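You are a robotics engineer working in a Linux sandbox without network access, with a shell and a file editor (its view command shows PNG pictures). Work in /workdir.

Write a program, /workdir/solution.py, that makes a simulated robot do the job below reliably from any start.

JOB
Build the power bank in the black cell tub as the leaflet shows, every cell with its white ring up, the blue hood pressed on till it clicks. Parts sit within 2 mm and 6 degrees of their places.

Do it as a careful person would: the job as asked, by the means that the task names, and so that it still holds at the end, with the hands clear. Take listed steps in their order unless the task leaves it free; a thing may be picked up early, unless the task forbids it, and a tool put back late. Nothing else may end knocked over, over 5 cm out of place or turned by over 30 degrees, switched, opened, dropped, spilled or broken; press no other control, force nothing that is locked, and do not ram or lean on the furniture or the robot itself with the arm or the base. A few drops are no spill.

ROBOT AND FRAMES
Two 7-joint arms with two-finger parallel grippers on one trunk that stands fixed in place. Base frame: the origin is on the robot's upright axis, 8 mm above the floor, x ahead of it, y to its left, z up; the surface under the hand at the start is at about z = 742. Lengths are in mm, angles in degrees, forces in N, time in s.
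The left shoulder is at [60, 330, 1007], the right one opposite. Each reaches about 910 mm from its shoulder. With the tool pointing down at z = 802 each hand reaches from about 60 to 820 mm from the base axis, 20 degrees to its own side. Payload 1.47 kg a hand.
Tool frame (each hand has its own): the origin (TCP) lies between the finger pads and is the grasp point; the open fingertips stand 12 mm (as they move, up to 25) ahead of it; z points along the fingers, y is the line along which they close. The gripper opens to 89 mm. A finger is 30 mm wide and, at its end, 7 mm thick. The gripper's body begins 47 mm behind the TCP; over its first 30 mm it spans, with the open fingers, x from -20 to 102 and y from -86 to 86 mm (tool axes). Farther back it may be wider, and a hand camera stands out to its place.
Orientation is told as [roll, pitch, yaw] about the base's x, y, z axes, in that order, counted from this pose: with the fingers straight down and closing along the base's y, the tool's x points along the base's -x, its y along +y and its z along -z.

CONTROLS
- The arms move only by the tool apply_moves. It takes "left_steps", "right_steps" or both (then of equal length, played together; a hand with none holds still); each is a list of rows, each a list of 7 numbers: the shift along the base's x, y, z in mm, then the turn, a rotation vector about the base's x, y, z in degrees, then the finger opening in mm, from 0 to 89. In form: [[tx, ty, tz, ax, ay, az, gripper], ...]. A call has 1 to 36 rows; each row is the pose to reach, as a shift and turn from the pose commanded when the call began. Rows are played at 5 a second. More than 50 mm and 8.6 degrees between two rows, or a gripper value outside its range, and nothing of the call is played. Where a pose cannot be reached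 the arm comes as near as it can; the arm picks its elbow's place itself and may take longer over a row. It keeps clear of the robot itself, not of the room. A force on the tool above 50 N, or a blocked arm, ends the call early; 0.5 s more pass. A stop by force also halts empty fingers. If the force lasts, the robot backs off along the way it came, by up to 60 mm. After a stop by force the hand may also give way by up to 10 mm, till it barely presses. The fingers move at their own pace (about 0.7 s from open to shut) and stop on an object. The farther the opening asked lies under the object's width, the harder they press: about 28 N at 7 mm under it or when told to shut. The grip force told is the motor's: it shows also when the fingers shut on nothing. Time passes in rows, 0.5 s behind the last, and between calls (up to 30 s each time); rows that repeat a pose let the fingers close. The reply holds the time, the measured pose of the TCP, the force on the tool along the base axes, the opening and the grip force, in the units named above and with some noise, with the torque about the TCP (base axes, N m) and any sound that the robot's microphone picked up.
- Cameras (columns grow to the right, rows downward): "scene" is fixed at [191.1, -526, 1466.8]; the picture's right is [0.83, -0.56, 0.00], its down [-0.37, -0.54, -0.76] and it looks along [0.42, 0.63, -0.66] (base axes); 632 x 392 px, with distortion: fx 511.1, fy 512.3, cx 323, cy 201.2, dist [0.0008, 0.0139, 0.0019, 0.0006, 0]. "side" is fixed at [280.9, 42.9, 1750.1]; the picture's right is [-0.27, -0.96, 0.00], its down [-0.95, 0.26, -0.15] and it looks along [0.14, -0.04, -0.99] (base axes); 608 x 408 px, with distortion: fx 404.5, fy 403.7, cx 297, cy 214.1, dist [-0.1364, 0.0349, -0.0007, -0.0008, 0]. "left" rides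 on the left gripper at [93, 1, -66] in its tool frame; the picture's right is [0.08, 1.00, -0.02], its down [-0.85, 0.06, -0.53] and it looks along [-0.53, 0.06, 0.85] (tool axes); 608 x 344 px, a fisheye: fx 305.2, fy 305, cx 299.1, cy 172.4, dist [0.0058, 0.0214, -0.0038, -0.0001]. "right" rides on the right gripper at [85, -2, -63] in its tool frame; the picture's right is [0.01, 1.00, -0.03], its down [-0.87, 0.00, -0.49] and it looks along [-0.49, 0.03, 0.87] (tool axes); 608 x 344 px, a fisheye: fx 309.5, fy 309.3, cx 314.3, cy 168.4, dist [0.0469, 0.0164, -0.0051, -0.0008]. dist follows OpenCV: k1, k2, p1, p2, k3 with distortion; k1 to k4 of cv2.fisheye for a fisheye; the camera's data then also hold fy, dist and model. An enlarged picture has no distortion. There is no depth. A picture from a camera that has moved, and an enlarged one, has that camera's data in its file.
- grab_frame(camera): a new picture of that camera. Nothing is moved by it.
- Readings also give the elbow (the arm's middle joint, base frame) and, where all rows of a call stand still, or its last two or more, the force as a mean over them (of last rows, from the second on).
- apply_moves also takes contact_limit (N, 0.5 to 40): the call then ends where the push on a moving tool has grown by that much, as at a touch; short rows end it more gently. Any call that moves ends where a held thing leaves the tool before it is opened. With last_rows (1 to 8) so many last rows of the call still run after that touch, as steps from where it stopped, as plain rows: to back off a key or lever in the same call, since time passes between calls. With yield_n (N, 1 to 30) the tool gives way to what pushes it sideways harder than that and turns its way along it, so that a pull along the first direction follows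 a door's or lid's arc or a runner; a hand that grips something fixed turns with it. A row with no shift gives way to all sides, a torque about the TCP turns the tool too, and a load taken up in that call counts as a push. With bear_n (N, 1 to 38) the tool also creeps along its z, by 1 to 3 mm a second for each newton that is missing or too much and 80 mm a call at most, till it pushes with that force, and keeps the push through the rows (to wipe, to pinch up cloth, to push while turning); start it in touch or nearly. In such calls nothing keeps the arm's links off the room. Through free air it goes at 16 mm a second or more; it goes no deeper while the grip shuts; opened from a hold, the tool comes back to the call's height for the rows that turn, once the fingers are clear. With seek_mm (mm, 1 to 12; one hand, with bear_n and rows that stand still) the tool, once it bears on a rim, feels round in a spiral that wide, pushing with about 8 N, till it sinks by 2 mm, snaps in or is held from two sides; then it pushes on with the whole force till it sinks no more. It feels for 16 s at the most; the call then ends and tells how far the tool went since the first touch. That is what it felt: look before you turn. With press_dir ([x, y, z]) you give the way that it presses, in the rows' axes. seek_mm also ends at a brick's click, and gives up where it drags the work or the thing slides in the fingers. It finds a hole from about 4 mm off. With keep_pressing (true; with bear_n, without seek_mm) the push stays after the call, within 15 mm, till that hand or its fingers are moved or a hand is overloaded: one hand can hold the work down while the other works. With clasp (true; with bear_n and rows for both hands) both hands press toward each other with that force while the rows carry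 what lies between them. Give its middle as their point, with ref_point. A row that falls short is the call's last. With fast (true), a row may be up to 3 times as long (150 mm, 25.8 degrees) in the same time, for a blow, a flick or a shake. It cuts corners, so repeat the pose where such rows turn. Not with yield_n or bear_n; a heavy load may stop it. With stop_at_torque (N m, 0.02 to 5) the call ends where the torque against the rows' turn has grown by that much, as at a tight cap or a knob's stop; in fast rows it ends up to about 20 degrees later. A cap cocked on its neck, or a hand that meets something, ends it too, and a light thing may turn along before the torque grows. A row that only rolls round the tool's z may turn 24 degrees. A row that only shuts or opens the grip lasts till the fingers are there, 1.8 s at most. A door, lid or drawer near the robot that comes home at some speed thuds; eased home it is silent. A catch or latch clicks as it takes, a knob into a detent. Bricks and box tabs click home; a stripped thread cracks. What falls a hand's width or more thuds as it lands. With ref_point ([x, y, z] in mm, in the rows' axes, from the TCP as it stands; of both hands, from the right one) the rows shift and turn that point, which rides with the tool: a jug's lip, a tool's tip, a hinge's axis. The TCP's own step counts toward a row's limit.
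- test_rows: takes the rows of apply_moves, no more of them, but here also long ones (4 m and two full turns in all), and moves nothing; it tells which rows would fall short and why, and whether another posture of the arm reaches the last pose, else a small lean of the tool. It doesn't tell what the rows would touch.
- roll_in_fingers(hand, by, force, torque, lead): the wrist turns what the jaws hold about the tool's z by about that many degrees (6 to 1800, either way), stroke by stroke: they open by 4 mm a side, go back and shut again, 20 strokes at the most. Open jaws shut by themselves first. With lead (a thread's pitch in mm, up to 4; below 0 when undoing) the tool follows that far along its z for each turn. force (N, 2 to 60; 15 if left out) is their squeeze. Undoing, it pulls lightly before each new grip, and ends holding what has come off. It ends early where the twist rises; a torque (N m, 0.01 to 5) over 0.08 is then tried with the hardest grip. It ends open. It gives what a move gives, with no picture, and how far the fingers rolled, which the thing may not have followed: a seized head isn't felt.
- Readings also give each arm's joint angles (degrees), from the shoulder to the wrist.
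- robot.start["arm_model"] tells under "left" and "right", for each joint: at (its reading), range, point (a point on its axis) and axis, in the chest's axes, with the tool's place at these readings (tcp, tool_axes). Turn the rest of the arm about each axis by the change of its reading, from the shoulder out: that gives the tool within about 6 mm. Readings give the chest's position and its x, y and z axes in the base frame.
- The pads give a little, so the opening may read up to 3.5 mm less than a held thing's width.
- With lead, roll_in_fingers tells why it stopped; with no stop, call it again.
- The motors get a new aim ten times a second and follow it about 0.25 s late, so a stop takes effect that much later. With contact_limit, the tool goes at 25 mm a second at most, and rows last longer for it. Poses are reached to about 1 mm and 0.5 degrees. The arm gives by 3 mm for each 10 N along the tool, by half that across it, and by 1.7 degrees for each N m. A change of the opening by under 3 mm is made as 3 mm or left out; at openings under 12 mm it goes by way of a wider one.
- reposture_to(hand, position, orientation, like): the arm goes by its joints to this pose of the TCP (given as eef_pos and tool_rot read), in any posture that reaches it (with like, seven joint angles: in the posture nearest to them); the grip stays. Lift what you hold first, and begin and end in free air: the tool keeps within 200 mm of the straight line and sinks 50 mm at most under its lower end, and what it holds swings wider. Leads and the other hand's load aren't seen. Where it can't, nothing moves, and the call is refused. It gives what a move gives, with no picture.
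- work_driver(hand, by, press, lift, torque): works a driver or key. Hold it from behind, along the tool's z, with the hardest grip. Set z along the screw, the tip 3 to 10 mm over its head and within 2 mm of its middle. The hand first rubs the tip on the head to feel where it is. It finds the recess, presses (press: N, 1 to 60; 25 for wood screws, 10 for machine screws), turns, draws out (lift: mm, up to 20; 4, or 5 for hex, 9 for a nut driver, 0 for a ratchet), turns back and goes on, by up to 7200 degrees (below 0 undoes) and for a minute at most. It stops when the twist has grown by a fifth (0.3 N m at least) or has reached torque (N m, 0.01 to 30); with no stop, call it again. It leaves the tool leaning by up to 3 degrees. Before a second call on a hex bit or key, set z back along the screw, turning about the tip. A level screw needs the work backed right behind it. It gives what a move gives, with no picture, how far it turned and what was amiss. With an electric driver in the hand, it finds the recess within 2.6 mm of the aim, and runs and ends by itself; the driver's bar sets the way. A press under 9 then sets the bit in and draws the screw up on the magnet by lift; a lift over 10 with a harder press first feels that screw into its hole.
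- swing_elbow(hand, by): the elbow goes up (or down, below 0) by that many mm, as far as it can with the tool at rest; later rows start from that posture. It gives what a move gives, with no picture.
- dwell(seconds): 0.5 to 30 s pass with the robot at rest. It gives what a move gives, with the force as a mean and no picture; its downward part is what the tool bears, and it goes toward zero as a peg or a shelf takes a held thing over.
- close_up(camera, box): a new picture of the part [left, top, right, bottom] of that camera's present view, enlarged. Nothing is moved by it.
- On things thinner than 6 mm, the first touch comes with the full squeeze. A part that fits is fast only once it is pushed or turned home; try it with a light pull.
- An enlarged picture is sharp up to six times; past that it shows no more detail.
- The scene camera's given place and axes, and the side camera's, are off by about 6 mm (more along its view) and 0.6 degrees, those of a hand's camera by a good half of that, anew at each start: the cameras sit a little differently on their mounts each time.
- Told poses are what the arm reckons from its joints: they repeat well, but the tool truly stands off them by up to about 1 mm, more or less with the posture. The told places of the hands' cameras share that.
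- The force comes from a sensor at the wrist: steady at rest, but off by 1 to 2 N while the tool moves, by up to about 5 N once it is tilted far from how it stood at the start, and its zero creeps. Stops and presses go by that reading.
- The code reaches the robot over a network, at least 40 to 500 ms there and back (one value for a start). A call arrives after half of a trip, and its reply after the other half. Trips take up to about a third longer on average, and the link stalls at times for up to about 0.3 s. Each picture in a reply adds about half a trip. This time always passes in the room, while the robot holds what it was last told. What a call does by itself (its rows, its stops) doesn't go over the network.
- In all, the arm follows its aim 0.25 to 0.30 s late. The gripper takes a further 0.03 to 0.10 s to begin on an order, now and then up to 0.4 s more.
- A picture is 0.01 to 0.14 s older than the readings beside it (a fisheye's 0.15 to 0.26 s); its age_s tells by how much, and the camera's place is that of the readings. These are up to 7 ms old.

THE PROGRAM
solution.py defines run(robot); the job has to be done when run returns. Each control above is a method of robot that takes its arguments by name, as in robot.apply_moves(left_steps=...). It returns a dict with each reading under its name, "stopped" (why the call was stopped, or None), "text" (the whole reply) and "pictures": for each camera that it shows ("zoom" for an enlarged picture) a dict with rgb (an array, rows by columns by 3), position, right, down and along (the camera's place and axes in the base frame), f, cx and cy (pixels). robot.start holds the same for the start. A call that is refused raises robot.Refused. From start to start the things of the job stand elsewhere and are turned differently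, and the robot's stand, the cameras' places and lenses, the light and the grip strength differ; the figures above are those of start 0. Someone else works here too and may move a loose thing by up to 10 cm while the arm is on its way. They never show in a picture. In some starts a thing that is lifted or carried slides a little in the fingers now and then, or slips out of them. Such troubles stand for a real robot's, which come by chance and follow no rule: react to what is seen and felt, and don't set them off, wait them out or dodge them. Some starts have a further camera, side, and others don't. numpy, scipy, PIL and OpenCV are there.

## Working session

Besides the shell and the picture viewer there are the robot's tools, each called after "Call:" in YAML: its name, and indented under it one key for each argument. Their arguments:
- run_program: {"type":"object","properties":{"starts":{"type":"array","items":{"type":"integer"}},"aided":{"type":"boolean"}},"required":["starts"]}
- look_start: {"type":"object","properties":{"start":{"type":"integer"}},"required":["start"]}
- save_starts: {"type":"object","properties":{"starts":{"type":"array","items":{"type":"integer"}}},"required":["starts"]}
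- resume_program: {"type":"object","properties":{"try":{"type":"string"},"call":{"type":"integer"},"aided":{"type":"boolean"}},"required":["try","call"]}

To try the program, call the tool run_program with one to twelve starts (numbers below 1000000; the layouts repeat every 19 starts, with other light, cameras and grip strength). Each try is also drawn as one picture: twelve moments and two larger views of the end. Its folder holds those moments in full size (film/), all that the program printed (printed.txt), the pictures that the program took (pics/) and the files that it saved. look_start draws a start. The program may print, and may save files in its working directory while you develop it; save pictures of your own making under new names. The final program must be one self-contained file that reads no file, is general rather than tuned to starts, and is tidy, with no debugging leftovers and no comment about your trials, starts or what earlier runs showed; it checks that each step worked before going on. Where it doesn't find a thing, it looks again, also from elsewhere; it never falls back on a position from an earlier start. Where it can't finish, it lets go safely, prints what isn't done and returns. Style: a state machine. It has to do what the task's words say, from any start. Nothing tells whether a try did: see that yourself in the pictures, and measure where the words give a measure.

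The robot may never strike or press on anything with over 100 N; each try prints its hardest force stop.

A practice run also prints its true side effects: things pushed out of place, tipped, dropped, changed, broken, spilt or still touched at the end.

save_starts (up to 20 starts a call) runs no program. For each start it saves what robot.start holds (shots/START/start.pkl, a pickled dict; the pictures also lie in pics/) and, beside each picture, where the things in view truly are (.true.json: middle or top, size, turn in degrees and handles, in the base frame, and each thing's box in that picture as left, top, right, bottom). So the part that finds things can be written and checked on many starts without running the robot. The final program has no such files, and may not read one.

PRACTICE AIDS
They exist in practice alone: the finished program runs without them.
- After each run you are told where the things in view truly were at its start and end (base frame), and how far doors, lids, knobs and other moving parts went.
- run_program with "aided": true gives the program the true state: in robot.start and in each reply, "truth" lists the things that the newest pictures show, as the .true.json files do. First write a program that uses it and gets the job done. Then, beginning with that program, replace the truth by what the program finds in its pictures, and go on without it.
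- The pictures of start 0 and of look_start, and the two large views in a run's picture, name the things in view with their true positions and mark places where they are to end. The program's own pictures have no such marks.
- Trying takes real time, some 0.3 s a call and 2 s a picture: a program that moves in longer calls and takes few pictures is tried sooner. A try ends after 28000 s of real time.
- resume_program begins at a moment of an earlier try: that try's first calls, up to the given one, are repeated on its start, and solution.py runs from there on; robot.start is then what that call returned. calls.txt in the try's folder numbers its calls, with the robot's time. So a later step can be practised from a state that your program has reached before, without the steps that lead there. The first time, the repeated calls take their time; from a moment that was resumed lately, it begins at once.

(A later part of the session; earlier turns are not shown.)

```bash
cd /workdir && cat src/70_build*
```

```text
# ---------------------------------------------------------------- the state machine

State = enum.Enum("State", "SURVEY PLAN EXAMINE APPROACH GRASP ALIGN INSERT ADJUST SET_DOWN CHECK PRESS "
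                           "AUDIT SEARCH RECOVER FINISH GIVE_UP DONE")


class Builder:
    def __init__(self, robot):
        self.bench = Bench(robot)
        self.done, self.views, self.stops, self.reason = [], [], [], ""
        self.setbacks = self.jams = self.regrips = self.relapses = 0
        self.step = self.planner = self.bank = self.part = self.move = self.hold = self.goal = None

    @property
    def remaining(self):
        return [step for step in STEPS if step not in self.done]

    @property
    def arm(self):
        return self.bench.working

    @property
    def free_to_look(self):
        return [self.arm] if self.arm.holding else self.bench.ready

    def run(self):
        state = State.SURVEY
        while state is not State.DONE:
            try:
                state = getattr(self, state.name.lower())()
            except Slipped:
                self.part.pose = self.arm.tool @ self.hold
                self.part.forget()
                state = self.setback(f"the {self.part.kind} slipped out of the fingers", State.RECOVER)
            except Blocked as trouble:
                state = self.setback(str(trouble), State.RECOVER)
            except Stuck as trouble:
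                state, self.reason = State.GIVE_UP, str(trouble)

    def setback(self, reason, state, weight=1):
        print("Setback:", reason)
        self.setbacks, self.reason = self.setbacks + weight, reason
        return state if self.setbacks < 14 else State.GIVE_UP

    def fumble(self, reason):
        self.part.examined, self.part.fumbles = False, self.part.fumbles + 1
        return self.setback(reason, State.RECOVER)

    def lose(self, thing):
        thing.forget()
        return self.setback(f"the {thing.kind} isn't where it was", State.AUDIT)

    # ------------------------------------------------------------ looking

    def clear_above(self, tool, margin=8):
        """The tool pose, raised till the hand and its load keep that far from everything."""
        arm = self.arm
        obstacles = self.bench.obstacles()
        for _ in range(30):
            load = self.part.shape.boxes(tool @ self.hold) if arm.holding else []
            if box_gaps(arm.boxes(tool, arm.opening) + load, obstacles).min() > margin:
                break
            tool = shifted(tool, 4 * Z)
        return tool

    def go(self, target):
        """Takes the hand to the target: straight if that is near, else over the tops of all things."""
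        arm = self.arm
        if length((target - arm.aim)[:2, 3]) < 75 and length(turn_vector(target @ inverse(arm.aim))) < 15:
            height = max(target[2, 3], arm.aim[2, 3])
            arm.line(*(shifted(p, Z * (height - p[2, 3])) for p in (arm.aim, target)), target, stride=25, settle=3)
        else:
            hanging = max(p[2, 3] - apply(p @ self.hold, self.part.shape.corners)[:, 2].min()
                          for p in between(arm.aim, target, 1000)) if arm.holding else 0
            arm.travel(target, self.bench.table + 100 + max(hanging, 35))

    def measure(self, shape, place, tool, blinds, order=(1, 0), field=0):
        """Looks at a shape from two places near the tool pose, which moves with it."""
        relative, self.views, places = inverse(place) @ tool, [], []
        aside = np.clip(self.arm.mount[0, 3] - 10 - apply(inverse(relative), shape.corners)[:, 0].max(), 25, 55)
        for far in order:
            self.go(self.clear_above(self.arm.within_reach(place @ relative @ pose([-aside * far, 0, -14 - 46 * far]))))
            self.views.append(self.arm.close_up(apply(place, shape.middle), max(shape.size + 24, field)))
            fit = locate(self.views[-1].behind(blinds), shape, place, 12)
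            if fit.score < 0.3 or fit.seen < 25:
                return NO_FIT
            place = fit.pose
            places.append(place)
        return from_two_sides([view.behind(blinds) for view in self.views], shape, places)

    def stray(self):
        """How far the last views show the part off its seat, going by the parts right beneath it."""
        part, bank, guides = self.part, self.bank, self.step.guides
        near, far = (view.behind(part.shape.blinds(part.pose) + bank.blinds_for(guides)) for view in self.views)
        base = locate(far, bank.shape_of(guides), bank.pose, 7)
        if base.score > FAIR_FIT:
            base = fit_pose([near, far], bank.shape_of(guides), base.pose, LEVEL, (1.0, 0.5))
        if base.score < GOOD_FIT:
            return 0.0
        return length(part.middle - apply(base.pose @ inverse(bank.pose) @ bank.seat(self.step), part.shape.middle))

    def measure_hold(self):
        """Updates how the part sits in the fingers, between which it may have slid or turned."""
        arm, shape = self.arm, self.part.shape
        arm.load = []
        view = arm.close_up(apply(arm.tool @ self.hold, shape.middle), shape.size + 20)
        place, axes = view.tool @ self.hold, view.tool[:3, :3]
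        fit = fit_pose([view], shape, place, (0.4, 0.5, 0.3, 0.5, 1.0, 1.0), axes=axes)
        starts = [view.tool @ pose([x, 0, z], turn(Y * a)) @ self.hold
                  for x, z in ((0, 0), (3, 3), (-3, -3)) for a in (0, -8, 8)]
        slid = best_fit(fit_pose([view], shape, place, (3, 0.5, 3, 0.5, 10, 1.0), (4.0, 2.0, 1.0, 0.5), axes, start)
                        for start in starts)
        fit = slid if slid.score > fit.score + 0.15 else fit
        if fit.score > FAIR_FIT:
            self.hold = inverse(view.tool) @ fit.pose
        arm.load = shape.blinds(self.hold)

    def count_cells(self, view):
        """Brings the list of done steps in line with the rings that the view shows in the tub; tells if it changed."""
        bench, before = self.bench, self.done
        for step in STEPS[:len(POCKETS)] if len(self.done) <= len(POCKETS) else ():
            top = self.bank.seat(step) @ pose(Z * CELL_LENGTH * bench.scale)
            fit = fit_pose([view], bench.shape("ring"), top, FLAT)
            missing = [thing for thing in bench.lost if thing.kind == "cell"]
            if fit.hidden < 0.4 and fit.score < 0.35 and step in self.done:
                self.take_back(step)
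            elif fit.hidden < 0.4 and fit.score > 0.85 and step not in self.done and missing:
                self.count_in(step, missing[0])
        return self.done != before

    # ------------------------------------------------------------ keeping track

    def count_in(self, step, part):
        self.bench.things.remove(part)
        self.done = [other for other in STEPS if other in (*self.done, step)]
        self.bank.fill(self.done)

    def take_back(self, step):
        self.bench.things.append(self.seated(step))
        self.bench.things[-1].forget()
        self.done = [other for other in self.done if other != step]
        self.bank.fill(self.done)
        self.relapses += 1
        if self.relapses > 12:
            raise Stuck("the parts don't stay in the bank")

    def seated(self, step):
        return Thing(step.kind, self.bench.shape(step.kind), self.bank.seat(step))

    def tick_off(self):
        self.count_in(self.step, self.part)
        self.setbacks = self.jams = self.regrips = 0
        return State.PLAN

    # ------------------------------------------------------------ handling

    def next_move(self, part, by_table=False):
        if part.held and self.move.grip.rough:
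            return self.move
        if not part.held and abs(part.pose[2, 2]) < 0.9:
            part.pose = turned_like(part.kind, part.pose, pose(axes=ON_RIGHT))
        seat = shifted(self.bank.seat(self.step), Z * self.step.release)
        return self.planner.plan(part, seat, 0.5 * self.setbacks, self.move.grip if part.held else None, by_table)

    def let_go(self):
        arm, part = self.arm, self.part
        if arm.force[2] > 2:
            arm.back_off(0.3 * arm.force[2] - 0.3)
        part.pose, part.held = arm.tool @ self.hold, False
        arm.holding, arm.load = False, []
        arm.grip(narrow_opening(self.move.grip.width))
        arm.line(self.clear_above(shifted(arm.aim, 8 * Z)), stride=8)

    # ------------------------------------------------------------ the states

    def survey(self):
        bench = self.bench
        bench.survey()
        tub = next(thing for thing in bench.things if thing.kind == "tub")
        front = min((tub.pose @ spin for spin in spins("tub")), key=lambda p: p[0, 1])
        self.bank = bench.things[bench.things.index(tub)] = Bank(front, bench.scale, bench.table)
        self.planner = Planner(bench)
        return State.PLAN

    def plan(self):
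        """Chooses the part for the next step, the hand and the grip."""
        if not self.remaining:
            return State.FINISH
        if self.arm.holding:
            due = self.part.kind == self.remaining[0].kind
            self.step = self.remaining[0] if due else self.step
            self.move = self.next_move(self.part, self.jams > 1 or not due) or self.move._replace(end=self.move.start, final=False)
            return State.ALIGN if self.move.final else State.SET_DOWN
        self.step = self.remaining[0]
        alike = sorted((thing for thing in self.bench.others() if thing.kind == self.step.kind),
                       key=lambda thing: length((thing.middle - self.bank.middle)[:2]))
        if not alike:
            return self.setback(f"the {self.step.kind} wasn't found", State.AUDIT, weight=7)
        in_the_way = length((alike[0].middle - self.bank.middle)[:2]) < 50
        ways = (True, False) if alike[0].fumbles % 3 == 2 else (False, True)
        for rough, self.part in itertools.product(ways, alike[:1] if in_the_way else alike):
            if not self.part.examined:
                return State.EXAMINE
            move = self.planner.clearing(self.part, 0.3 * self.setbacks) if rough else self.next_move(self.part)
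            if move:
                self.move, self.part.pose, self.jams = move, move.start, 0
                self.bench.use(move.grip.arm)
                return State.APPROACH
        self.part.examined = False
        return self.setback(f"no hand can get at the {self.step.kind}", State.AUDIT, weight=4)

    def examine(self):
        return State.PLAN if self.bench.examine(self.part) else self.lose(self.part)

    def approach(self):
        part, grip = self.part, self.move.grip
        self.arm.opening = wide_opening(grip.width)
        fit = self.measure(part.shape, part.pose, part.pose @ grip.tool, self.bench.blinds(part))
        fit = by_its_ends(self.views, part, fit)
        if fit.score < FAIR_FIT or length(apply(fit.pose, part.shape.middle) - part.middle) > 16:
            return self.lose(part)
        planned = part.pose
        part.pose = levelled(part.shape, turned_like(part.kind, fit.pose, planned))
        over_table = part.corners[:, 2].min() - self.bench.table
        part.pose = shifted(part.pose, -Z * over_table / 2 * (abs(over_table) < 2.5))
        if length(turn_vector(part.pose @ inverse(planned))) > 20:
            return self.setback(f"the {part.kind} lies another way round", State.PLAN)
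        return State.GRASP

    def grasp(self):
        arm, part, grip = self.arm, self.part, self.move.grip
        tool = part.pose @ grip.tool
        self.go(self.clear_above(shifted(tool, 12 * Z), 3))
        if arm.line(shifted(tool, 4 * Z), shifted(tool, 2 * Z), tool, stride=4, settle=1, contact_limit=4) \
                and arm.tool[2, 3] - tool[2, 3] > (3.5 if part.shape.height > 50 else 1.5):
            return self.fumble(f"the fingers met something on their way to the {part.kind}")
        self.hold = inverse(arm.tool) @ part.pose
        self.hold[1, 3] = inverse(grip.tool)[1, 3]
        least, most = (1.5, OPEN) if grip.rough else (grip.width - 4, grip.width + 2.5)
        arm.grip(least - 4)
        if not least < arm.width < most:
            return self.fumble(f"the fingers didn't get the {part.kind}")
        part.fumbles = 0
        arm.holding, arm.load, part.held = least - 0.5, part.shape.blinds(self.hold), True
        arm.line(shifted(tool, 25 * Z), stride=8)
        return State.ALIGN if self.move.final else State.SET_DOWN

    def align(self):
        bank, step = self.bank, self.step
        spin = min(spins(step.kind), key=lambda spin: length(turn_vector(bank.seat(step) @ spin @ inverse(self.move.end))))
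        tool = shifted(bank.seat(step) @ spin @ inverse(self.hold), Z * step.entry * self.bench.scale)
        guide = bank.shape_of(step.guides)
        fit = self.measure(guide, bank.pose, tool, self.bench.blinds(bank) + bank.blinds_for(step.guides))
        if fit.score < FAIR_FIT:
            return self.lose(bank)
        place = levelled(guide, fit.pose, within=30)
        sight = apply(place, guide.middle) - self.views[-1].eye
        bank.pose = shifted(place, sight / sight[2] * (bank.level - place[2, 3]) * (1 - 0.85 * fit.score ** 2))
        bank.level = bank.pose[2, 3]
        if self.count_cells(self.views[0].behind(self.bench.blinds(bank))):
            return self.setback("the tub holds other cells than it should", State.PLAN)
        self.measure_hold()
        self.goal, self.stops, self.arm.heard = bank.seat(step) @ spin, [], ""
        return State.INSERT

    def insert(self):
        """Lowers the part into its seat, and lets go if it has gone deep enough."""
        arm, step = self.arm, self.step
        x, y, push = PROBES[len(self.stops)]
        seated, entry = self.goal @ inverse(self.hold) @ pose([x, y, 0]), step.entry * self.bench.scale
        clear, floor = [entry, *self.stops][-1] + 2.5, step.release or -1.2
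        arm.line(shifted(seated, Z * (arm.aim[2, 3] - seated[2, 3])), stride=5)
        for height, stride in [(clear, 4), (max(clear - 7, floor), 0.8)] + [(floor, 2)] * bool(clear - 7 > floor):
            if arm.line(shifted(seated, Z * height), stride=stride, settle=2, contact_limit=push):
                break
        self.stops.append(arm.tool[2, 3] - seated[2, 3])
        if self.stops[-1] < np.clip(max(self.stops) - 0.6 * entry, step.slack, step.slack + 1):
            self.let_go()
            return State.CHECK
        if len(self.stops) < len(PROBES):
            return State.ADJUST
        arm.back_off(entry + 16 - min(self.stops[-1], entry))
        self.jams += 1
        return self.setback(f"the {step.kind} didn't go in", State.AUDIT)

    def adjust(self):
        """Lifts the stopped part a little and sights its seat again, at the height at which the rim was felt."""
        arm, bank, step = self.arm, self.bank, self.step
        arm.back_off(3.5 + 0.3 * max(arm.force[2], 0))
        felt = max(self.stops) - step.entry * self.bench.scale
        guide, guess = bank.shape_of(step.guides), shifted(bank.pose, Z * felt * (abs(felt) < 2.5))
        view = arm.close_up(apply(guess, guide.middle), guide.size + 20)
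        fit = fit_pose([view.behind(self.bench.blinds(bank) + bank.blinds_for(step.guides))], guide, guess, FLAT)
        if fit.score > GOOD_FIT and fit.seen > 50:
            place = shifted(fit.pose, Z * (bank.pose[2, 3] - fit.pose[2, 3]))
            self.goal, bank.pose = place @ inverse(bank.pose) @ self.goal, place
        if len(self.stops) % 3 == 0:
            self.measure_hold()
        return State.INSERT

    def set_down(self):
        arm = self.arm
        self.go(shifted(self.move.end @ inverse(self.hold), 20 * Z))
        self.measure_hold()
        tool = self.move.end @ inverse(self.hold)
        if not arm.line(shifted(tool, 4 * Z), stride=4, settle=2, contact_limit=5):
            arm.line(shifted(tool, -3 * Z), stride=0.8, contact_limit=3)
        self.let_go()
        self.part.examined = False
        self.regrips += 1
        if self.regrips > 10:
            raise Stuck(f"the {self.part.kind} can't be turned upright")
        return State.PLAN

    def check(self):
        part = self.part
        fit = self.measure(part.shape, self.goal, self.goal @ inverse(self.hold), self.bench.blinds(part), (0, 1), 85)
        fit = by_its_ends(self.views, part, fit)
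        if fit.score < FAIR_FIT:
            return self.lose(part)
        part.pose = turned_like(part.kind, fit.pose, self.goal)
        off = part.middle - apply(self.goal, part.shape.middle)
        if length(off[:2]) < 7 and length(turn_vector(part.pose @ inverse(self.goal))) < 6:
            if part.kind == "hood" or part.kind == "cell" and off[2] > 2:
                return State.PRESS
            if part.kind == "cell" or off[2] < 3 and self.stray() < self.step.slack:
                return self.tick_off()
        part.examined = False
        return self.setback(f"the {part.kind} doesn't sit in its place", State.PLAN)

    def press(self):
        """Pushes on the part's top with shut fingers, giving way sideways, till it clicks or goes no deeper."""
        arm, part = self.arm, self.part
        tool = min((pose(part.top + Z * tip_reach(0), self.bank.pose[:3, :3] @ turn(Z * yaw) @ DOWN) for yaw in (90, -90)),
                   key=arm.strain)
        arm.opening = 0.0
        self.go(shifted(tool, 20 * Z))
        free = arm.force
        arm.line(shifted(tool, -3 * Z), stride=2, contact_limit=4)
        for _ in range(24):
            push = arm.force - free
            if push[2] > (15 if "snap" in arm.heard else 41):
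                break
            arm.aim = arm.tool
            arm.play([shifted(arm.aim, [0.12 * push[0], 0.12 * push[1], -2.0 if push[2] < 34 else -1.0])] * 2)
        proud = arm.tool[2, 3] - tip_reach(0) - self.goal[2, 3] - part.shape.height
        arm.back_off(45)
        if proud < (2.0 if part.kind == "cell" or "snap" in arm.heard else -0.3):
            return self.tick_off()
        self.jams += 1
        return self.setback(f"the {part.kind} didn't go home", State.CHECK if self.jams < 2 else State.PLAN)

    def audit(self):
        """Looks at the bank from above, and takes back the steps whose parts have been knocked off it."""
        bench, bank = self.bench, self.bank
        if bank.pose is None:
            bench.find(self.free_to_look)
        if bank.pose is None:
            raise Stuck("the tub wasn't found")
        view = bench.overlook(bank, self.free_to_look)
        guess, kinds = shifted(bank.pose, Z * (bank.level - bank.pose[2, 3])), ("tub", "cell", "frame", "board")
        fit = best_fit(locate(view, bank.shape_of(kinds[:count]), levelled(bank.shape, guess, 30), 20, FLAT) for count in (1, 2, 3, 4))
        if fit.score < FAIR_FIT:
            return self.lose(bank)
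        bank.pose = fit.pose
        for step in self.done[:len(POCKETS) - 1:-1]:
            if bench.gone(self.seated(step), bank):
                self.take_back(step)
            elif step.kind == "board":
                break
        self.count_cells(view)
        return State.SEARCH

    def search(self):
        self.bench.review(self.free_to_look)
        return State.PLAN

    def recover(self):
        """Takes the push off the hand, opens it if it is empty, and lifts it clear."""
        arm = self.arm
        if arm:
            if length(arm.force) > 8:
                arm.back_off(0.3 * length(arm.force))
            if self.move and not arm.holding:
                arm.grip(wide_opening(self.move.grip.width))
            arm.back_off(max(10, self.bench.table + 160 - arm.aim[2, 3]))
        if not self.bank:
            return State.SURVEY
        return State.AUDIT if self.bench.lost else State.PLAN

    def finish(self):
        self.bench.park(self.arm)
        print("The power bank is built.")
        return State.DONE

    def give_up(self):
        with contextlib.suppress(Blocked, Slipped, Stuck):
            if self.part and self.part.held:
                self.move = self.move._replace(end=self.move.start)
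                self.set_down()
        with contextlib.suppress(Blocked, Slipped):
            if self.arm:
                self.bench.park(self.arm)
        print("Not done:", ", ".join(step.kind for step in self.remaining), "-", self.reason)
        return State.DONE


def run(robot):
    Builder(robot).run()
```

```bash
cd /workdir && cat dbg.py | head -150; cat lg2.sh ins.sh; ./ins.sh 035_start66 button 1,72 | head -70
```

```text
# ======== development hooks
import pickle, time, builtins, traceback
np.set_printoptions(suppress=True, linewidth=200, precision=2)
_L = []; _V = []; _B = []
def print(*a):
    _L.append(" ".join(str(x) for x in a)); open('log.txt', 'a').write(_L[-1] + "\n")
def _draw(v, sh, P, label):
    im = (255 * (np.clip(v.rgb[..., ::-1], 0, 255) / 255) ** .8).astype(np.uint8).copy()
    if P is not None:
        e = visible_edges(v, sh, P)
        if len(e.points):
            g, c = match_edges(v, e, 4)
            for p, gg, k in zip(e.pixels, g, c):
                cv2.circle(im, tuple(int(t) for t in np.rint(p * 16)), 22, (0, 255, 0) if k > .2 and abs(gg) < 2 else (0, 0, 255), -1, cv2.LINE_AA, 4)
    cv2.putText(im, label, (4, 22), 0, .7, (0, 255, 255), 2)
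    return im
def _keep(tag, v, sh, guess, f):
    n = len(_V); _V.append(0)
    cv2.imwrite('v%03d.jpg' % n, _draw(v, sh, f.pose, '%d %s %.2f %d' % (n, tag, f.score, f.seen)))
    pic = dict(v.picture); pic['rgb'] = cv2.imencode('.png', pic['rgb'])[1]
    pickle.dump((tag, pic, v.camera, getattr(v, 'tool', None), [(p.__dict__, w) for p, w in v.blinds], {**sh.__dict__, 'prisms': [p.__dict__ for p in sh.prisms]}, guess, f.pose), open('v%03d.pkl' % n, 'wb'))
    d = None if f.pose is None or guess is None else (f.pose[:3, 3] - guess[:3, 3], turn_vector(f.pose @ inverse(guess)))
    print('   v%d' % n, tag, '%.2f' % f.score, f.seen, *(d or ()))
import sys as _sys
_loc, _fit, _rec, _play = locate, fit_pose, Bench.sightings, Arm.play
def locate(view, shape, place, *a, **k):
    f = _loc(view, shape, place, *a, **k)
    who = _sys._getframe(1).f_code.co_name
    if who in ('measure', 'audit') or who == 'gone' and f.score < .5: _keep('loc' if who == 'measure' else who, view, shape, place, f)
    return f
def fit_pose(views, shape, guess, *a, **k):
    f = _fit(views, shape, guess, *a, **k); who = _sys._getframe(1).f_code.co_name
    if who in ('measure_hold', 'feel_height', 'adjust'): _keep(who[-4:], views[0], shape, guess, f)
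    return f
_two, _best = from_two_sides, best_fit
def from_two_sides(views, shape, places):
    f = _two(views, shape, places)
    if _sys._getframe(1).f_code.co_name == 'measure':
        print('   joint %.2f' % f.score, *(() if f.pose is None else (f.pose[:3, 3], 'axis', f.pose[:3, 2], 'yaw %.2f' % heading(f.pose[:3, 0]))))
    return f
def best_fit(fits):
    f = _best(fits); fr = _sys._getframe(1)
    if fr.f_code.co_name == 'examine' and 'by_its_ends' in traceback.extract_stack(fr, 1)[0].line:
        for v in fr.f_locals['views']: _keep('exa', v, fr.f_locals['thing'].shape, None, f)
        for g in sorted(fr.f_locals['fits'], key=lambda g: -g.score)[:8:2]:
            if g.pose is not None: print('    hyp %.2f' % g.score, g.seen, apply(g.pose, fr.f_locals['thing'].shape.middle).round(), g.pose[:3, 2])
    return f
def _rec2(self, thing, view, point, *a, **k):
    f = _rec(self, thing, view, point, *a, **k)
    if _sys._getframe(1).f_code.co_name == 'spot': _keep('rec' + 'L' * a[2] + ' ' + thing.kind + str(point[:2].round()), view, thing.shape, None, _best(f))
    return f
Bench.sightings = _rec2
def _play2(self, path, **o):
    b = _B[0]; h = self.heard
    try: return _play(self, path, **o)
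    finally:
        if b.now in ('insert', 'press', 'grasp', 'set_down') or self.reading['stopped']:
            if b.now in ('insert',): d = inverse(b.goal) @ self.tool @ b.hold; rel = (d[:3, 3], turn_vector(d))
            elif b.now == 'press': rel = (apply(inverse(b.goal), self.tool[:3, 3]) - Z * (tip_reach(0) + b.part.shape.height),)
            else: rel = (self.tool[:3, 3] - path[-1][:3, 3], turn_vector(self.tool @ inverse(path[-1])))
            extra = [l for l in self.reading['text'].splitlines() if not l.startswith(('left', 'right', 'time_s', 'chest'))]
            print('     mv', *rel, 'F', self.force, 'w', self.width, *o.values(), ' '.join(extra).replace('the force on the tool changed by as much as was asked','touch').replace('the commanded pose is now the measured one','')[:200])
Arm.play = _play2
_T = []
def _true(kind, near):
    c = [t for t in _T if t['name'].endswith(kind)]
    if not c: return ''
    t = min(c, key=lambda t: length(np.array(t['centre']) - near)); return 'true-est %s tilt %s' % ((np.array(t['centre']) - near).round(1), t.get('tilt'))
_mh = Builder.measure_hold
def _mh2(self):
    h = self.hold; _mh(self); m = self.part.shape.middle; d = apply(self.hold, m) - apply(h, m); a = turn_vector(self.hold @ inverse(h))
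    P = self.arm.tool @ self.hold
    print('  SLID' if length(d) > 2 or length(a) > 3 else '  hold', d.round(1), a.round(1), 'tilt %.0f' % angle_between(P[:3, 2], Z), _true(self.part.kind, apply(P, m)))
Builder.measure_hold = _mh2
_st = Builder.stray
def _st2(self):
    r = _st(self); print('  STRAY %.2f' % r); return r
Builder.stray = _st2
DROPS = {}
_go = Builder.go
def _go2(self, target):
    a = self.arm; n = STEPS.index(self.step)
    if a.holding and self.now == 'align' and n in DROPS:
        share, lean, up = DROPS.pop(n); rng = np.random.default_rng(int(self.bench.table * 100) + n)
        at = a.aim[:3, 3] + (target - a.aim)[:3, 3] * share; at[2] = max(target[2, 3] * (share > .9), self.bench.table + 135 + 50 * (self.part.shape.height > 50))
        R = a.aim[:3, :3]
        if share == 0: at[2] = a.aim[2, 3] + up
        if lean:
            at[:2] = self.planner.stops(self.part)[0][:2, 3]
            R = min((turn(Z * y) @ DOWN @ turn(Y * lean) for y in range(0, 360, 20)), key=lambda R: a.strain(pose(at, R)) + rng.random())
        a.travel(self.clear_above(pose(at + [*rng.normal(0, 4, 2), 0], R), 5), self.bench.table + (230 if lean else 150 if share else 0))
        a.holding, a.load = False, []; a.grip(a.width + 14); a.pause(1.5); print('DROPPED', self.part.kind, at.round(), lean); raise Slipped()
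    return _go(self, target)
Builder.go = _go2
def _wrap(name):
    f = getattr(Builder, name)
    def g(self):
        self.now = name; a = self.bench.working
        print('%s %s %s t=%.0f cpu=%.0f' % (name.upper(), self.step.kind if self.step else '', a.name if a else '', a.reading['time_s'] if a else 0, time.process_time()), np.round(a.joints[:3]) if a else '')
        r = f(self)
        if name == 'survey':
            print('  scale %.4f table %.1f' % (self.bench.scale, self.bench.table), [(x.name, (inverse(x.told_mount) @ x.mount)[:3, 3]) for x in self.bench.ready])
        if name == 'check' and self.part.pose is not None:
            off = inverse(self.goal) @ self.part.pose; print('RESULT', self.part.kind, self.part.middle - apply(self.goal, self.part.shape.middle), turn_vector(off).round(1))
        if name in ('audit', 'search'): print('  done', [STEPS.index(s) for s in self.done], 'lost', [t.kind for t in self.bench.lost])
        if name == 'examine' and self.part.pose is not None: print('  EXAMINED', self.part.middle, 'axis', self.part.pose[:3, 2], _true(self.part.kind, self.part.middle))
        if name == 'plan' and r in (State.APPROACH, State.ALIGN, State.SET_DOWN):
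            m = self.move; g0, g1 = m.start @ m.grip.tool, m.end @ m.grip.tool
            print('  ', m.grip.arm.name, 'w%.0f' % m.grip.width, 'rough' * m.grip.rough, 'final', m.final, *[x for g_ in (g0, g1) for x in (g_[:3, 3].round(), 'lean', lean_and_yaw(g_)[0][:2].round(), 'yaw %.0f' % lean_and_yaw(g_)[1], 'strain %.1f' % m.grip.arm.strain(g_))])
        return r
    setattr(Builder, name, g)
for _s in State:
    if _s is not State.DONE: _wrap(_s.name.lower())
def run(robot):
    cu = robot.close_up
    class R:
        def __getattr__(s, n): return getattr(robot, n)
        def test_rows(s, **k):
            r = robot.test_rows(**k)
            if 'fall short' in r['text']: print('  SHORT', ' '.join(r['text'].split())[:230], *[np.round(a.joints) for a in _B[0].bench.arms])
            return r
        def close_up(s, **k):
            r = cu(**k); _T[:] = r.get('truth') or []; return r
    b = Builder(R()); b.now = ''; _B.append(b)
    if 'setup' in globals(): setup(b, np.random.default_rng(int(abs(sum(robot.start['left_eef_pos'])) * 10) + int(robot.start['pictures']['scene']['rgb'].sum())))
    try: b.run()
    except Exception: print(traceback.format_exc())
    builtins.print("\n".join([l for l in _L[:-1] if l.startswith('Setback')][-8:] + _L[-1:])[-700:])
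#!/bin/sh
# lg2.sh run pattern before after [nth]
n=$(grep -n "$2" runs/$1/log.txt | sed -n "${5:-1}p" | cut -d: -f1)
sed -n "$((n>$3 ? n-$3 : 1)),$((n+$4))p" runs/$1/log.txt | grep -v "^CHOOSE\|^PLAN" | sed 's/  */ /g; s/; the commanded pose now lies.*//; s/ cpu=.*//; s/\[ /[/g; s/ \]/]/g; s/stopped in row/STOP/; s/(the readings.*//' | cut -c1-${W:-150}
#!/bin/sh
awk "/^EXAMINE $2/{f=1} f" runs/$1/log.txt | awk '/^INSERT|^ADJUST/{if(l)print l; l=""} /^     mv/{l=$0} /  hold|SLID|Setback|joint|final|EXAMINED|MOVED|RESULT/{if(l)print l; l=""; print}' | sed 's/  */ /g; s/; the commanded pose now lies.*//; s/ cpu=.*//; s/\[ /[/g; s/ \]/]/g; s/stopped in row/STOP/; s/(the readings.*//; s/^ mv \(\[[^]]*\]\) \[[^]]*\]/\1/' | cut -c1-130 | sed -n $3p
 EXAMINED [547.81 -295.41 773.92] axis [0. 0. 1.] true-est [0.2 0.4 0.1] tilt 0
 right w10 final True [539. -297. 796.] lean [-0. 0.] yaw -169 strain 0.1 [352. -228. 850.] lean [0. -0.] yaw 86 strain 0.0
 joint 0.97 [547.44 -295.36 767.33] axis [0. -0. 1.] yaw -178.16
[-0.2 -0.14 0.36] F [0.1 0.2 0.] w 10.4 
 joint 0.84 [336.29 -242.83 754.52] axis [0. -0. 1.] yaw 45.70
 hold [-0.3 0.1 -0.2] [-0.2 -0.5 -0.] tilt 1 true-est [0.1 -0.4 0.1] tilt 0
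[0.17 0.35 2.12] F [-0.4 0.2 2.8] w 10.4 4 
[0.18 -0.46 2.12] F [-0.5 0.1 2.7] w 10.4 5 
[0.87 -0.59 2.05] F [-1.1 -0.1 4.] w 10.4 10 
 hold [0.1 -0. -0.] [0.1 0.2 0.] tilt 0 true-est [-0.1 0.4 -0.2] tilt 0
[-0.22 -0.9 2.08] F [-1.2 0. 4.9] w 10.4 6 
[1.66 -0.36 2.09] F [-0.9 -0.1 3.4] w 10.4 6 
[0.46 0.15 1.78] F [-1.2 0.1 4.9] w 10.4 6 
 hold [0. -0. -0.] [0. 0.1 0.1] tilt 0 true-est [-0.4 -0.7 -0.4] tilt 0
[0.26 -1.48 2.02] F [-1.1 0. 4.7] w 10.4 6 
[-1.36 -1. 2.12] F [-1.2 0.1 4.8] w 10.4 6 
[1.54 -0.04 2.23] F [-1.5 0. 4.6] w 10.4 6 
 hold [0. 0. -0.] [0.1 0. 0.] tilt 0 true-est [0.1 0.2 -0.2] tilt 0
[-0.76 0.5 1.95] F [-1.2 0.2 4.9] w 10.4 6 
[1.4 -1.48 2.23] F [-0.5 0.8 4.3] w 10.4 6 
[-0.32 -1.41 1.91] F [-1.1 0.1 4.4] w 10.4 6 
 hold [0. -0. -0.] [0. -0. 0.] tilt 0 true-est [-0.3 -0.3 -0.3] tilt 0
[0.98 1.1 17.24] F [0.1 0.2 -0.2] w 10.4 
Setback: the button didn't go in
 right w10 final True [542. -289. 795.] lean [0. 0.] yaw 131 strain 0.1 [351. -228. 850.] lean [-0. -0.] yaw 85 strain 0.0
 joint 0.83 [334.74 -242.68 754.73] axis [0. -0. 1.] yaw 45.48
 hold [0. 0. -0.] [-0.2 -0.4 -0.] tilt 1 true-est [-0.4 -0.2 0.4] tilt 0
[-0.05 0.09 2.3] F [-0.3 -0.1 0.9] w 10.4 4 STOP 8 (right hand): touch
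[-0.21 -0.4 2.09] F [-0.6 -0.2 2.9] w 10.4 5 
[0.75 0.2 2.03] F [-0.8 -0.1 3.5] w 10.4 10 
 hold [0. -0. -0.] [0.1 0.3 -0.] tilt 0 true-est [0.1 0.3 0.] tilt 0
[-0.51 -0.56 2.04] F [-1.1 0.3 4.8] w 10.4 6 
[0.75 -0.19 2.1] F [0.2 0.9 2.7] w 10.4 6 
[0.24 0.54 2.31] F [-0.4 0. 4.6] w 10.4 6 
 hold [0. 0. -0.] [-0.1 -0.4 0.1] tilt 1 true-est [-0.6 0.1 0.5] tilt 0
[0.42 -1.02 2.33] F [-1.2 0.2 4.6] w 10.4 6 
[-1.53 -0.67 2.15] F [-1.3 0.1 4.8] w 10.4 6 
[1.72 -0.18 2.04] F [-1.2 0.1 4.1] w 10.4 6 
 hold [0. -0. -0.] [0.1 0.3 0.1] tilt 0 true-est [0. 0.5 -0.3] tilt 1
[-0.71 0.79 2.3] F [-1.1 0.3 4.4] w 10.4 6 
[0.97 -1.65 2.34] F [-0.2 0.4 4.2] w 10.4 6 
[-0.36 -1.1 1.95] F [-1.1 0. 4.8] w 10.4 6 
 hold [0. 0. -0.] [0. 0.1 -0.] tilt 0 true-est [-0.6 0.4 -0.1] tilt 0
[0.63 1.14 16.63] F [0. 0.1 -0.1] w 10.4 
Setback: the button didn't go in
 right w10 final False [539. -297. 795.] lean [0. 0.] yaw -169 strain 0.1 [607. -151. 782.] lean [0. -0.] yaw -170 strain 0.0
[0.12 -0.37 -0.91] F [0.1 0.1 0.1] w 10.4 
 hold [-0. 0. -0.] [-0.1 -0.5 -0.1] tilt 1 true-est [-0.1 0.4 0.6] tilt 0
[-0.1 0.1 0.1] F [0.2 0.2 0.1] w 15.2 
 EXAMINED [615.11 -149.58 759.77] axis [-0. 0. 1.] true-est [-0.1 0.6 0.2] tilt 0
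 right w10 final True [609. -155. 781.] lean [-0. -0.] yaw -137 strain 0.0 [351. -229. 850.] lean [-0. -0.] yaw 85 strain 0.0
 joint 0.99 [615.05 -150. 753.11] axis [0. 0. 1.] yaw -145.22
[-0.23 0.08 0.08] F [-0.2 0.1 -0.1] w 10.4 
 joint 0.74 [335.14 -242.85 753.98] axis [-0. 0. 1.] yaw 45.23
 hold [0.1 0.1 -0.] [0.1 -0.5 0.1] tilt 0 true-est [-0.2 -0.1 0.7] tilt 0
[-0.09 0.05 2.22] F [0. -0.4 2.9] w 10.4 4 
[0.1 -0.35 2.22] F [-0.6 0.1 2.6] w 10.4 5 
[0.71 -0.36 2.74] F [-0.5 -0.1 4.9] w 10.4 10 
 hold [0. -0. -0.] [0.2 0.2 -0.1] tilt 0 true-est [0. -0. 0.1] tilt 0
[-0.43 -0.52 2.35] F [-1. -0.1 4.7] w 10.4 6 
[1.13 -0.06 2.25] F [-0.8 -0.4 4.7] w 10.4 6 
[0.13 0.58 2.03] F [-1. -0.1 4.4] w 10.4 6 
 hold [0. 0. -0.] [-0.1 0. -0.1] tilt 0 true-est [-0.1 0.5 0.] tilt 0
[0.44 -0.69 2.39] F [-0.2 -0.2 0.9] w 10.4 6 STOP 7 (right hand): touch
[-1.22 -0.4 2.16] F [-0.6 -0.2 4.7] w 10.4 6 
[1.59 -0. 2.16] F [-1. -0.1 4.8] w 10.4 6 
 hold [0. -0. -0.] [-0.1 -0. -0.1] tilt 0 true-est [0.2 0.2 -0.4] tilt 0
[-0.4 0.7 1.96] F [-1. -0.4 4.9] w 10.4 6 
[1.41 -1.66 2.53] F [-0.1 -0.2 3.6] w 10.4 6 
[-0.53 -1.57 2.44] F [-1.3 -0.2 4.9] w 10.4 6 
```

```bash
cd /workdir && grep -n -i "button" runs/035_start66/log.txt | cut -c1-220 | head -60; ls runs/035_start66 | grep jpg | tail -60 | tr '\n' ' '
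```

```text
13:   v8 rec button[ 551. -298.] 0.98 57
392:EXAMINE button right t=712 cpu=51 [ -8. -46.  31.]
400:PLAN button right t=721 cpu=54 [-6. 17. 13.]
402:APPROACH button right t=721 cpu=54 [-6. 17. 13.]
406:GRASP button right t=730 cpu=54 [-6. 15. 10.]
411:ALIGN button right t=737 cpu=54 [-6. 15. 10.]
417:INSERT button right t=745 cpu=55 [ -6. -25.  26.]
421:ADJUST button right t=752 cpu=55 [ -6. -23.  28.]
423:INSERT button right t=753 cpu=55 [ -6. -23.  27.]
427:ADJUST button right t=758 cpu=55 [ -6. -23.  28.]
429:INSERT button right t=759 cpu=55 [ -6. -23.  27.]
433:ADJUST button right t=764 cpu=55 [ -6. -23.  27.]
437:INSERT button right t=766 cpu=55 [ -6. -24.  27.]
441:ADJUST button right t=771 cpu=55 [ -6. -23.  27.]
443:INSERT button right t=772 cpu=55 [ -6. -24.  27.]
447:ADJUST button right t=777 cpu=55 [ -6. -23.  27.]
449:INSERT button right t=779 cpu=55 [ -6. -24.  27.]
453:ADJUST button right t=784 cpu=55 [ -6. -23.  27.]
457:INSERT button right t=785 cpu=55 [ -6. -24.  27.]
461:ADJUST button right t=790 cpu=55 [ -6. -23.  27.]
463:INSERT button right t=792 cpu=56 [ -6. -24.  27.]
467:ADJUST button right t=797 cpu=56 [ -6. -23.  27.]
469:INSERT button right t=798 cpu=56 [ -6. -24.  27.]
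473:ADJUST button right t=803 cpu=56 [ -6. -23.  27.]
477:INSERT button right t=804 cpu=56 [ -6. -24.  27.]
481:ADJUST button right t=810 cpu=56 [ -6. -23.  27.]
483:INSERT button right t=811 cpu=56 [ -6. -24.  27.]
487:ADJUST button right t=816 cpu=56 [ -6. -23.  27.]
489:INSERT button right t=818 cpu=56 [ -6. -23.  27.]
493:ADJUST button right t=822 cpu=56 [ -6. -23.  27.]
497:INSERT button right t=824 cpu=56 [ -6. -24.  27.]
502:Setback: the button didn't go in
503:AUDIT button right t=831 cpu=56 [ -6. -25.  26.]
505:SEARCH button right t=834 cpu=57 [ -2. -34.  28.]
507:PLAN button right t=834 cpu=57 [ -2. -34.  28.]
509:ALIGN button right t=834 cpu=57 [ -2. -34.  28.]
515:INSERT button right t=842 cpu=58 [ -6. -26.  27.]
519:ADJUST button right t=848 cpu=58 [ -7. -23.  28.]
521:INSERT button right t=849 cpu=58 [ -7. -24.  28.]
525:ADJUST button right t=854 cpu=58 [ -7. -23.  28.]
527:INSERT button right t=856 cpu=58 [ -7. -24.  28.]
531:ADJUST button right t=861 cpu=58 [ -7. -23.  28.]
535:INSERT button right t=862 cpu=58 [ -6. -24.  28.]
539:ADJUST button right t=867 cpu=58 [ -7. -23.  28.]
541:INSERT button right t=869 cpu=58 [ -7. -24.  28.]
545:ADJUST button right t=874 cpu=58 [ -7. -23.  28.]
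547:INSERT button right t=875 cpu=58 [ -7. -24.  27.]
551:ADJUST button right t=880 cpu=58 [ -7. -23.  28.]
555:INSERT button right t=881 cpu=59 [ -7. -24.  27.]
559:ADJUST button right t=887 cpu=59 [ -7. -23.  28.]
561:INSERT button right t=888 cpu=59 [ -7. -23.  28.]
565:ADJUST button right t=893 cpu=59 [ -7. -23.  28.]
567:INSERT button right t=895 cpu=59 [ -7. -24.  28.]
571:ADJUST button right t=900 cpu=59 [ -7. -23.  28.]
575:INSERT button right t=901 cpu=59 [ -7. -23.  28.]
579:ADJUST button right t=906 cpu=59 [ -6. -24.  28.]
581:INSERT button right t=908 cpu=59 [ -6. -24.  28.]
585:ADJUST button right t=913 cpu=59 [ -7. -23.  28.]
587:INSERT button right t=914 cpu=59 [ -7. -23.  28.]
591:ADJUST button right t=919 cpu=59 [ -7. -23.  28.]
v131.jpg v132.jpg v133.jpg v134.jpg v135.jpg v136.jpg v137.jpg v138.jpg v139.jpg v140.jpg v141.jpg v142.jpg v143.jpg v144.jpg v145.jpg v146.jpg v147.jpg v148.jpg v149.jpg v150.jpg v151.jpg v152.jpg v153.jpg v154.jpg v155.jpg v156.jpg v157.jpg v158.jpg v159.jpg v160.jpg v161.jpg v162.jpg v163.jpg v164.jpg v165.jpg v166.jpg v167.jpg v168.jpg v169.jpg v170.jpg v171.jpg v172.jpg v173.jpg v174.jpg v175.jpg v176.jpg v177.jpg v178.jpg v179.jpg v180.jpg v181.jpg v182.jpg v183.jpg v184.jpg v185.jpg v186.jpg v187.jpg v188.jpg v189.jpg v190.jpg 
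```

```bash
cd /workdir && sed -n 411,440p runs/035_start66/log.txt | cut -c1-180; python - <<'E'
import cv2, numpy as np
ims=[cv2.resize(cv2.imread(f'runs/035_start66/v{n:03d}.jpg'),(700,700)) for n in (105,106,107,109)]
cv2.imwrite('/tmp/m.png', np.vstack([np.hstack(ims[:2]),np.hstack(ims[2:])]))
E
./ins.sh 035_start66 button 70,100
```

```text
ALIGN button right t=737 cpu=54 [-6. 15. 10.]
   v104 loc 0.85 411 [0.45 0.08 0.83] [ 0.01  0.   -0.2 ]
   v105 loc 0.85 332 [ 0.14 -0.68  0.36] [ 0.01  0.01 -0.03]
   joint 0.84 [ 336.29 -242.83  754.52] axis [ 0. -0.  1.] yaw 45.70
   v106 hold 1.00 75 [-0.07  0.36  0.24] [0.53 0.14 0.  ]
  hold [-0.3  0.1 -0.2] [-0.2 -0.5 -0. ] tilt 1 true-est [ 0.1 -0.4  0.1] tilt 0
INSERT button right t=745 cpu=55 [ -6. -25.  26.]
     mv [-0.49 -0.4  17.86] [-0.08 -0.24 -0.05] F [0.1 0.3 0.2] w 10.4 
     mv [-0.38 -0.04  5.26] [-0.08 -0.24 -0.15] F [0.  0.  0.3] w 10.4 4 
     mv [0.17 0.35 2.12] [ 0.15  0.21 -0.05] F [-0.4  0.2  2.8] w 10.4 4 
ADJUST button right t=752 cpu=55 [ -6. -23.  28.]
   v107 just 0.80 261 [-0.39  0.31  0.01] [ 0.02  0.   -0.04]
INSERT button right t=753 cpu=55 [ -6. -23.  27.]
     mv [-0.13 -0.05  5.02] [ 0.04  0.21 -0.12] F [-0.3  0.2  0.2] w 10.4 
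     mv [-0.13 -0.05  5.02] [ 0.04  0.21 -0.12] F [-0.2  0.   0.1] w 10.4 5 
     mv [ 0.18 -0.46  2.12] [ 0.14  0.23 -0.02] F [-0.5  0.1  2.7] w 10.4 5 
ADJUST button right t=758 cpu=55 [ -6. -23.  28.]
   v108 just 0.63 270 [-0.42 -0.11  0.  ] [-0.   -0.    0.34]
INSERT button right t=759 cpu=55 [ -6. -23.  27.]
     mv [-0.32 -0.57  4.96] [-0.08 -0.22  0.14] F [0.  0.1 0. ] w 10.4 
     mv [-0.42 -0.58  4.96] [-0.08 -0.22  0.04] F [0.  0.1 0. ] w 10.4 10 
     mv [ 0.87 -0.59  2.05] [-0.07 -0.32  0.14] F [-1.1 -0.1  4. ] w 10.4 10 
ADJUST button right t=764 cpu=55 [ -6. -23.  27.]
   v109 just 0.78 264 [-0.01 -0.01  0.01] [ 0.01 -0.01 -0.09]
   v110 hold 1.00 75 [ 0.02 -0.07  0.04] [-0.18 -0.13 -0.03]
  hold [ 0.1 -0.  -0. ] [0.1 0.2 0. ] tilt 0 true-est [-0.1  0.4 -0.2] tilt 0
INSERT button right t=766 cpu=55 [ -6. -24.  27.]
     mv [-0.61  0.05  5.19] [-0.24 -0.07  0.11] F [-0.1  0.1  0.3] w 10.4 
     mv [-0.75  0.22  4.09] [-0.24 -0.07  0.11] F [-0.2  0.1  0. ] w 10.4 6 
     mv [-0.22 -0.9   2.08] [-0.22 -0.16  0.21] F [-1.2  0.   4.9] w 10.4 6 
[-0.53 -1.57 2.44] F [-1.3 -0.2 4.9] w 10.4 6 
 hold [0. 0. -0.] [-0.1 -0.1 -0.1] tilt 1 true-est [0.4 -0.2 0.1] tilt 0
[1.33 1.09 16.85] F [0.1 0. 0.2] w 10.4 
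Setback: the button didn't go in
 right w10 final True [609. -156. 781.] lean [-0. 0.] yaw -137 strain 0.0 [356. -230. 850.] lean [-0. -0.] yaw 55 strain 0.3
 joint 0.84 [335.47 -243.39 754.89] axis [-0. -0. 1.] yaw 45.42
 hold [0. 0. -0.] [-0.1 -0.3 -0.] tilt 0 true-est [-0.5 -0.5 -0.2] tilt 0
[0.1 -0.3 20.58] F [0. 0. -0.1] w 15.2 
 joint 1.00 [350.75 -236.75 821.87] axis [-0. -0. 1.] yaw 49.78
RESULT button [-0.05 0.49 -0.22] [0. -0. -0.]
 EXAMINED [514.83 -101.3 776.97] axis [-0.66 0.75 0.] true-est [-0.8 0.3 0.] tilt 90
 right w65 final False [499. -83. 792.] lean [-23. -20.] yaw -49 strain 0.0 [563. -107. 814.] lean [-52. -30.] yaw 120 strain 0.2
 joint 0.88 [537.86 -127.72 777.17] axis [-0.66 0.75 -0.] yaw -138.88
[0.35 -0.54 -0.16] F [0. 0.6 -0.8] w 65.2 
 hold [-0.3 0.2 -0.2] [0.1 0.2 0.3] tilt 0 true-est [0.1 0.3 -0.1] tilt 0
[-0.1 -0.15 -0.25] F [0. 0.4 -0.6] w 70.4 
 EXAMINED [569.93 -119.44 789.45] axis [-0. -0. 1.] true-est [0.1 0.4 -0.5] tilt 0
 right w46 final True [570. -119. 828.] lean [0. -0.] yaw -150 strain 0.0 [336. -243. 837.] lean [0. -0.] yaw -135 strain 0.2
 joint 0.72 [569.7 -119.76 753.57] axis [-0. 0. 1.] yaw 29.68
[0.33 -0.04 -0.1] F [0.3 0. -0.4] w 46.0 
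MOVED bank from [335.53 -243.35 754.67] 45.42109886939225 [27.32 23.23 0.] 21.417388710629773
Setback: the tub isn't where it was
 right w46 final True [570. -120. 828.] lean [0. 0.] yaw -150 strain 0.0 [336. -243. 837.] lean [-0. -0.] yaw -134 strain 0.2
 joint 0.80 [335.57 -243.44 754.45] axis [-0. 0. 1.] yaw 45.84
 hold [0.2 -0.1 0.1] [-0.2 0. -0.] tilt 0 true-est [-0.4 0.4 0.4] tilt 0
[0.02 -0.03 18.02] F [0.1 -0.2 -0.4] w 46.0 4 STOP 20 (right hand): touch
[-0.12 -0.47 33.22] F [0.2 0.2 -0.3] w 50.8 
 joint 0.88 [336.59 -243.32 762.93] axis [-0. 0. 1.] yaw 45.52
RESULT hood [1.03 0.06 0.1] [-0. -0. -0.3]
```

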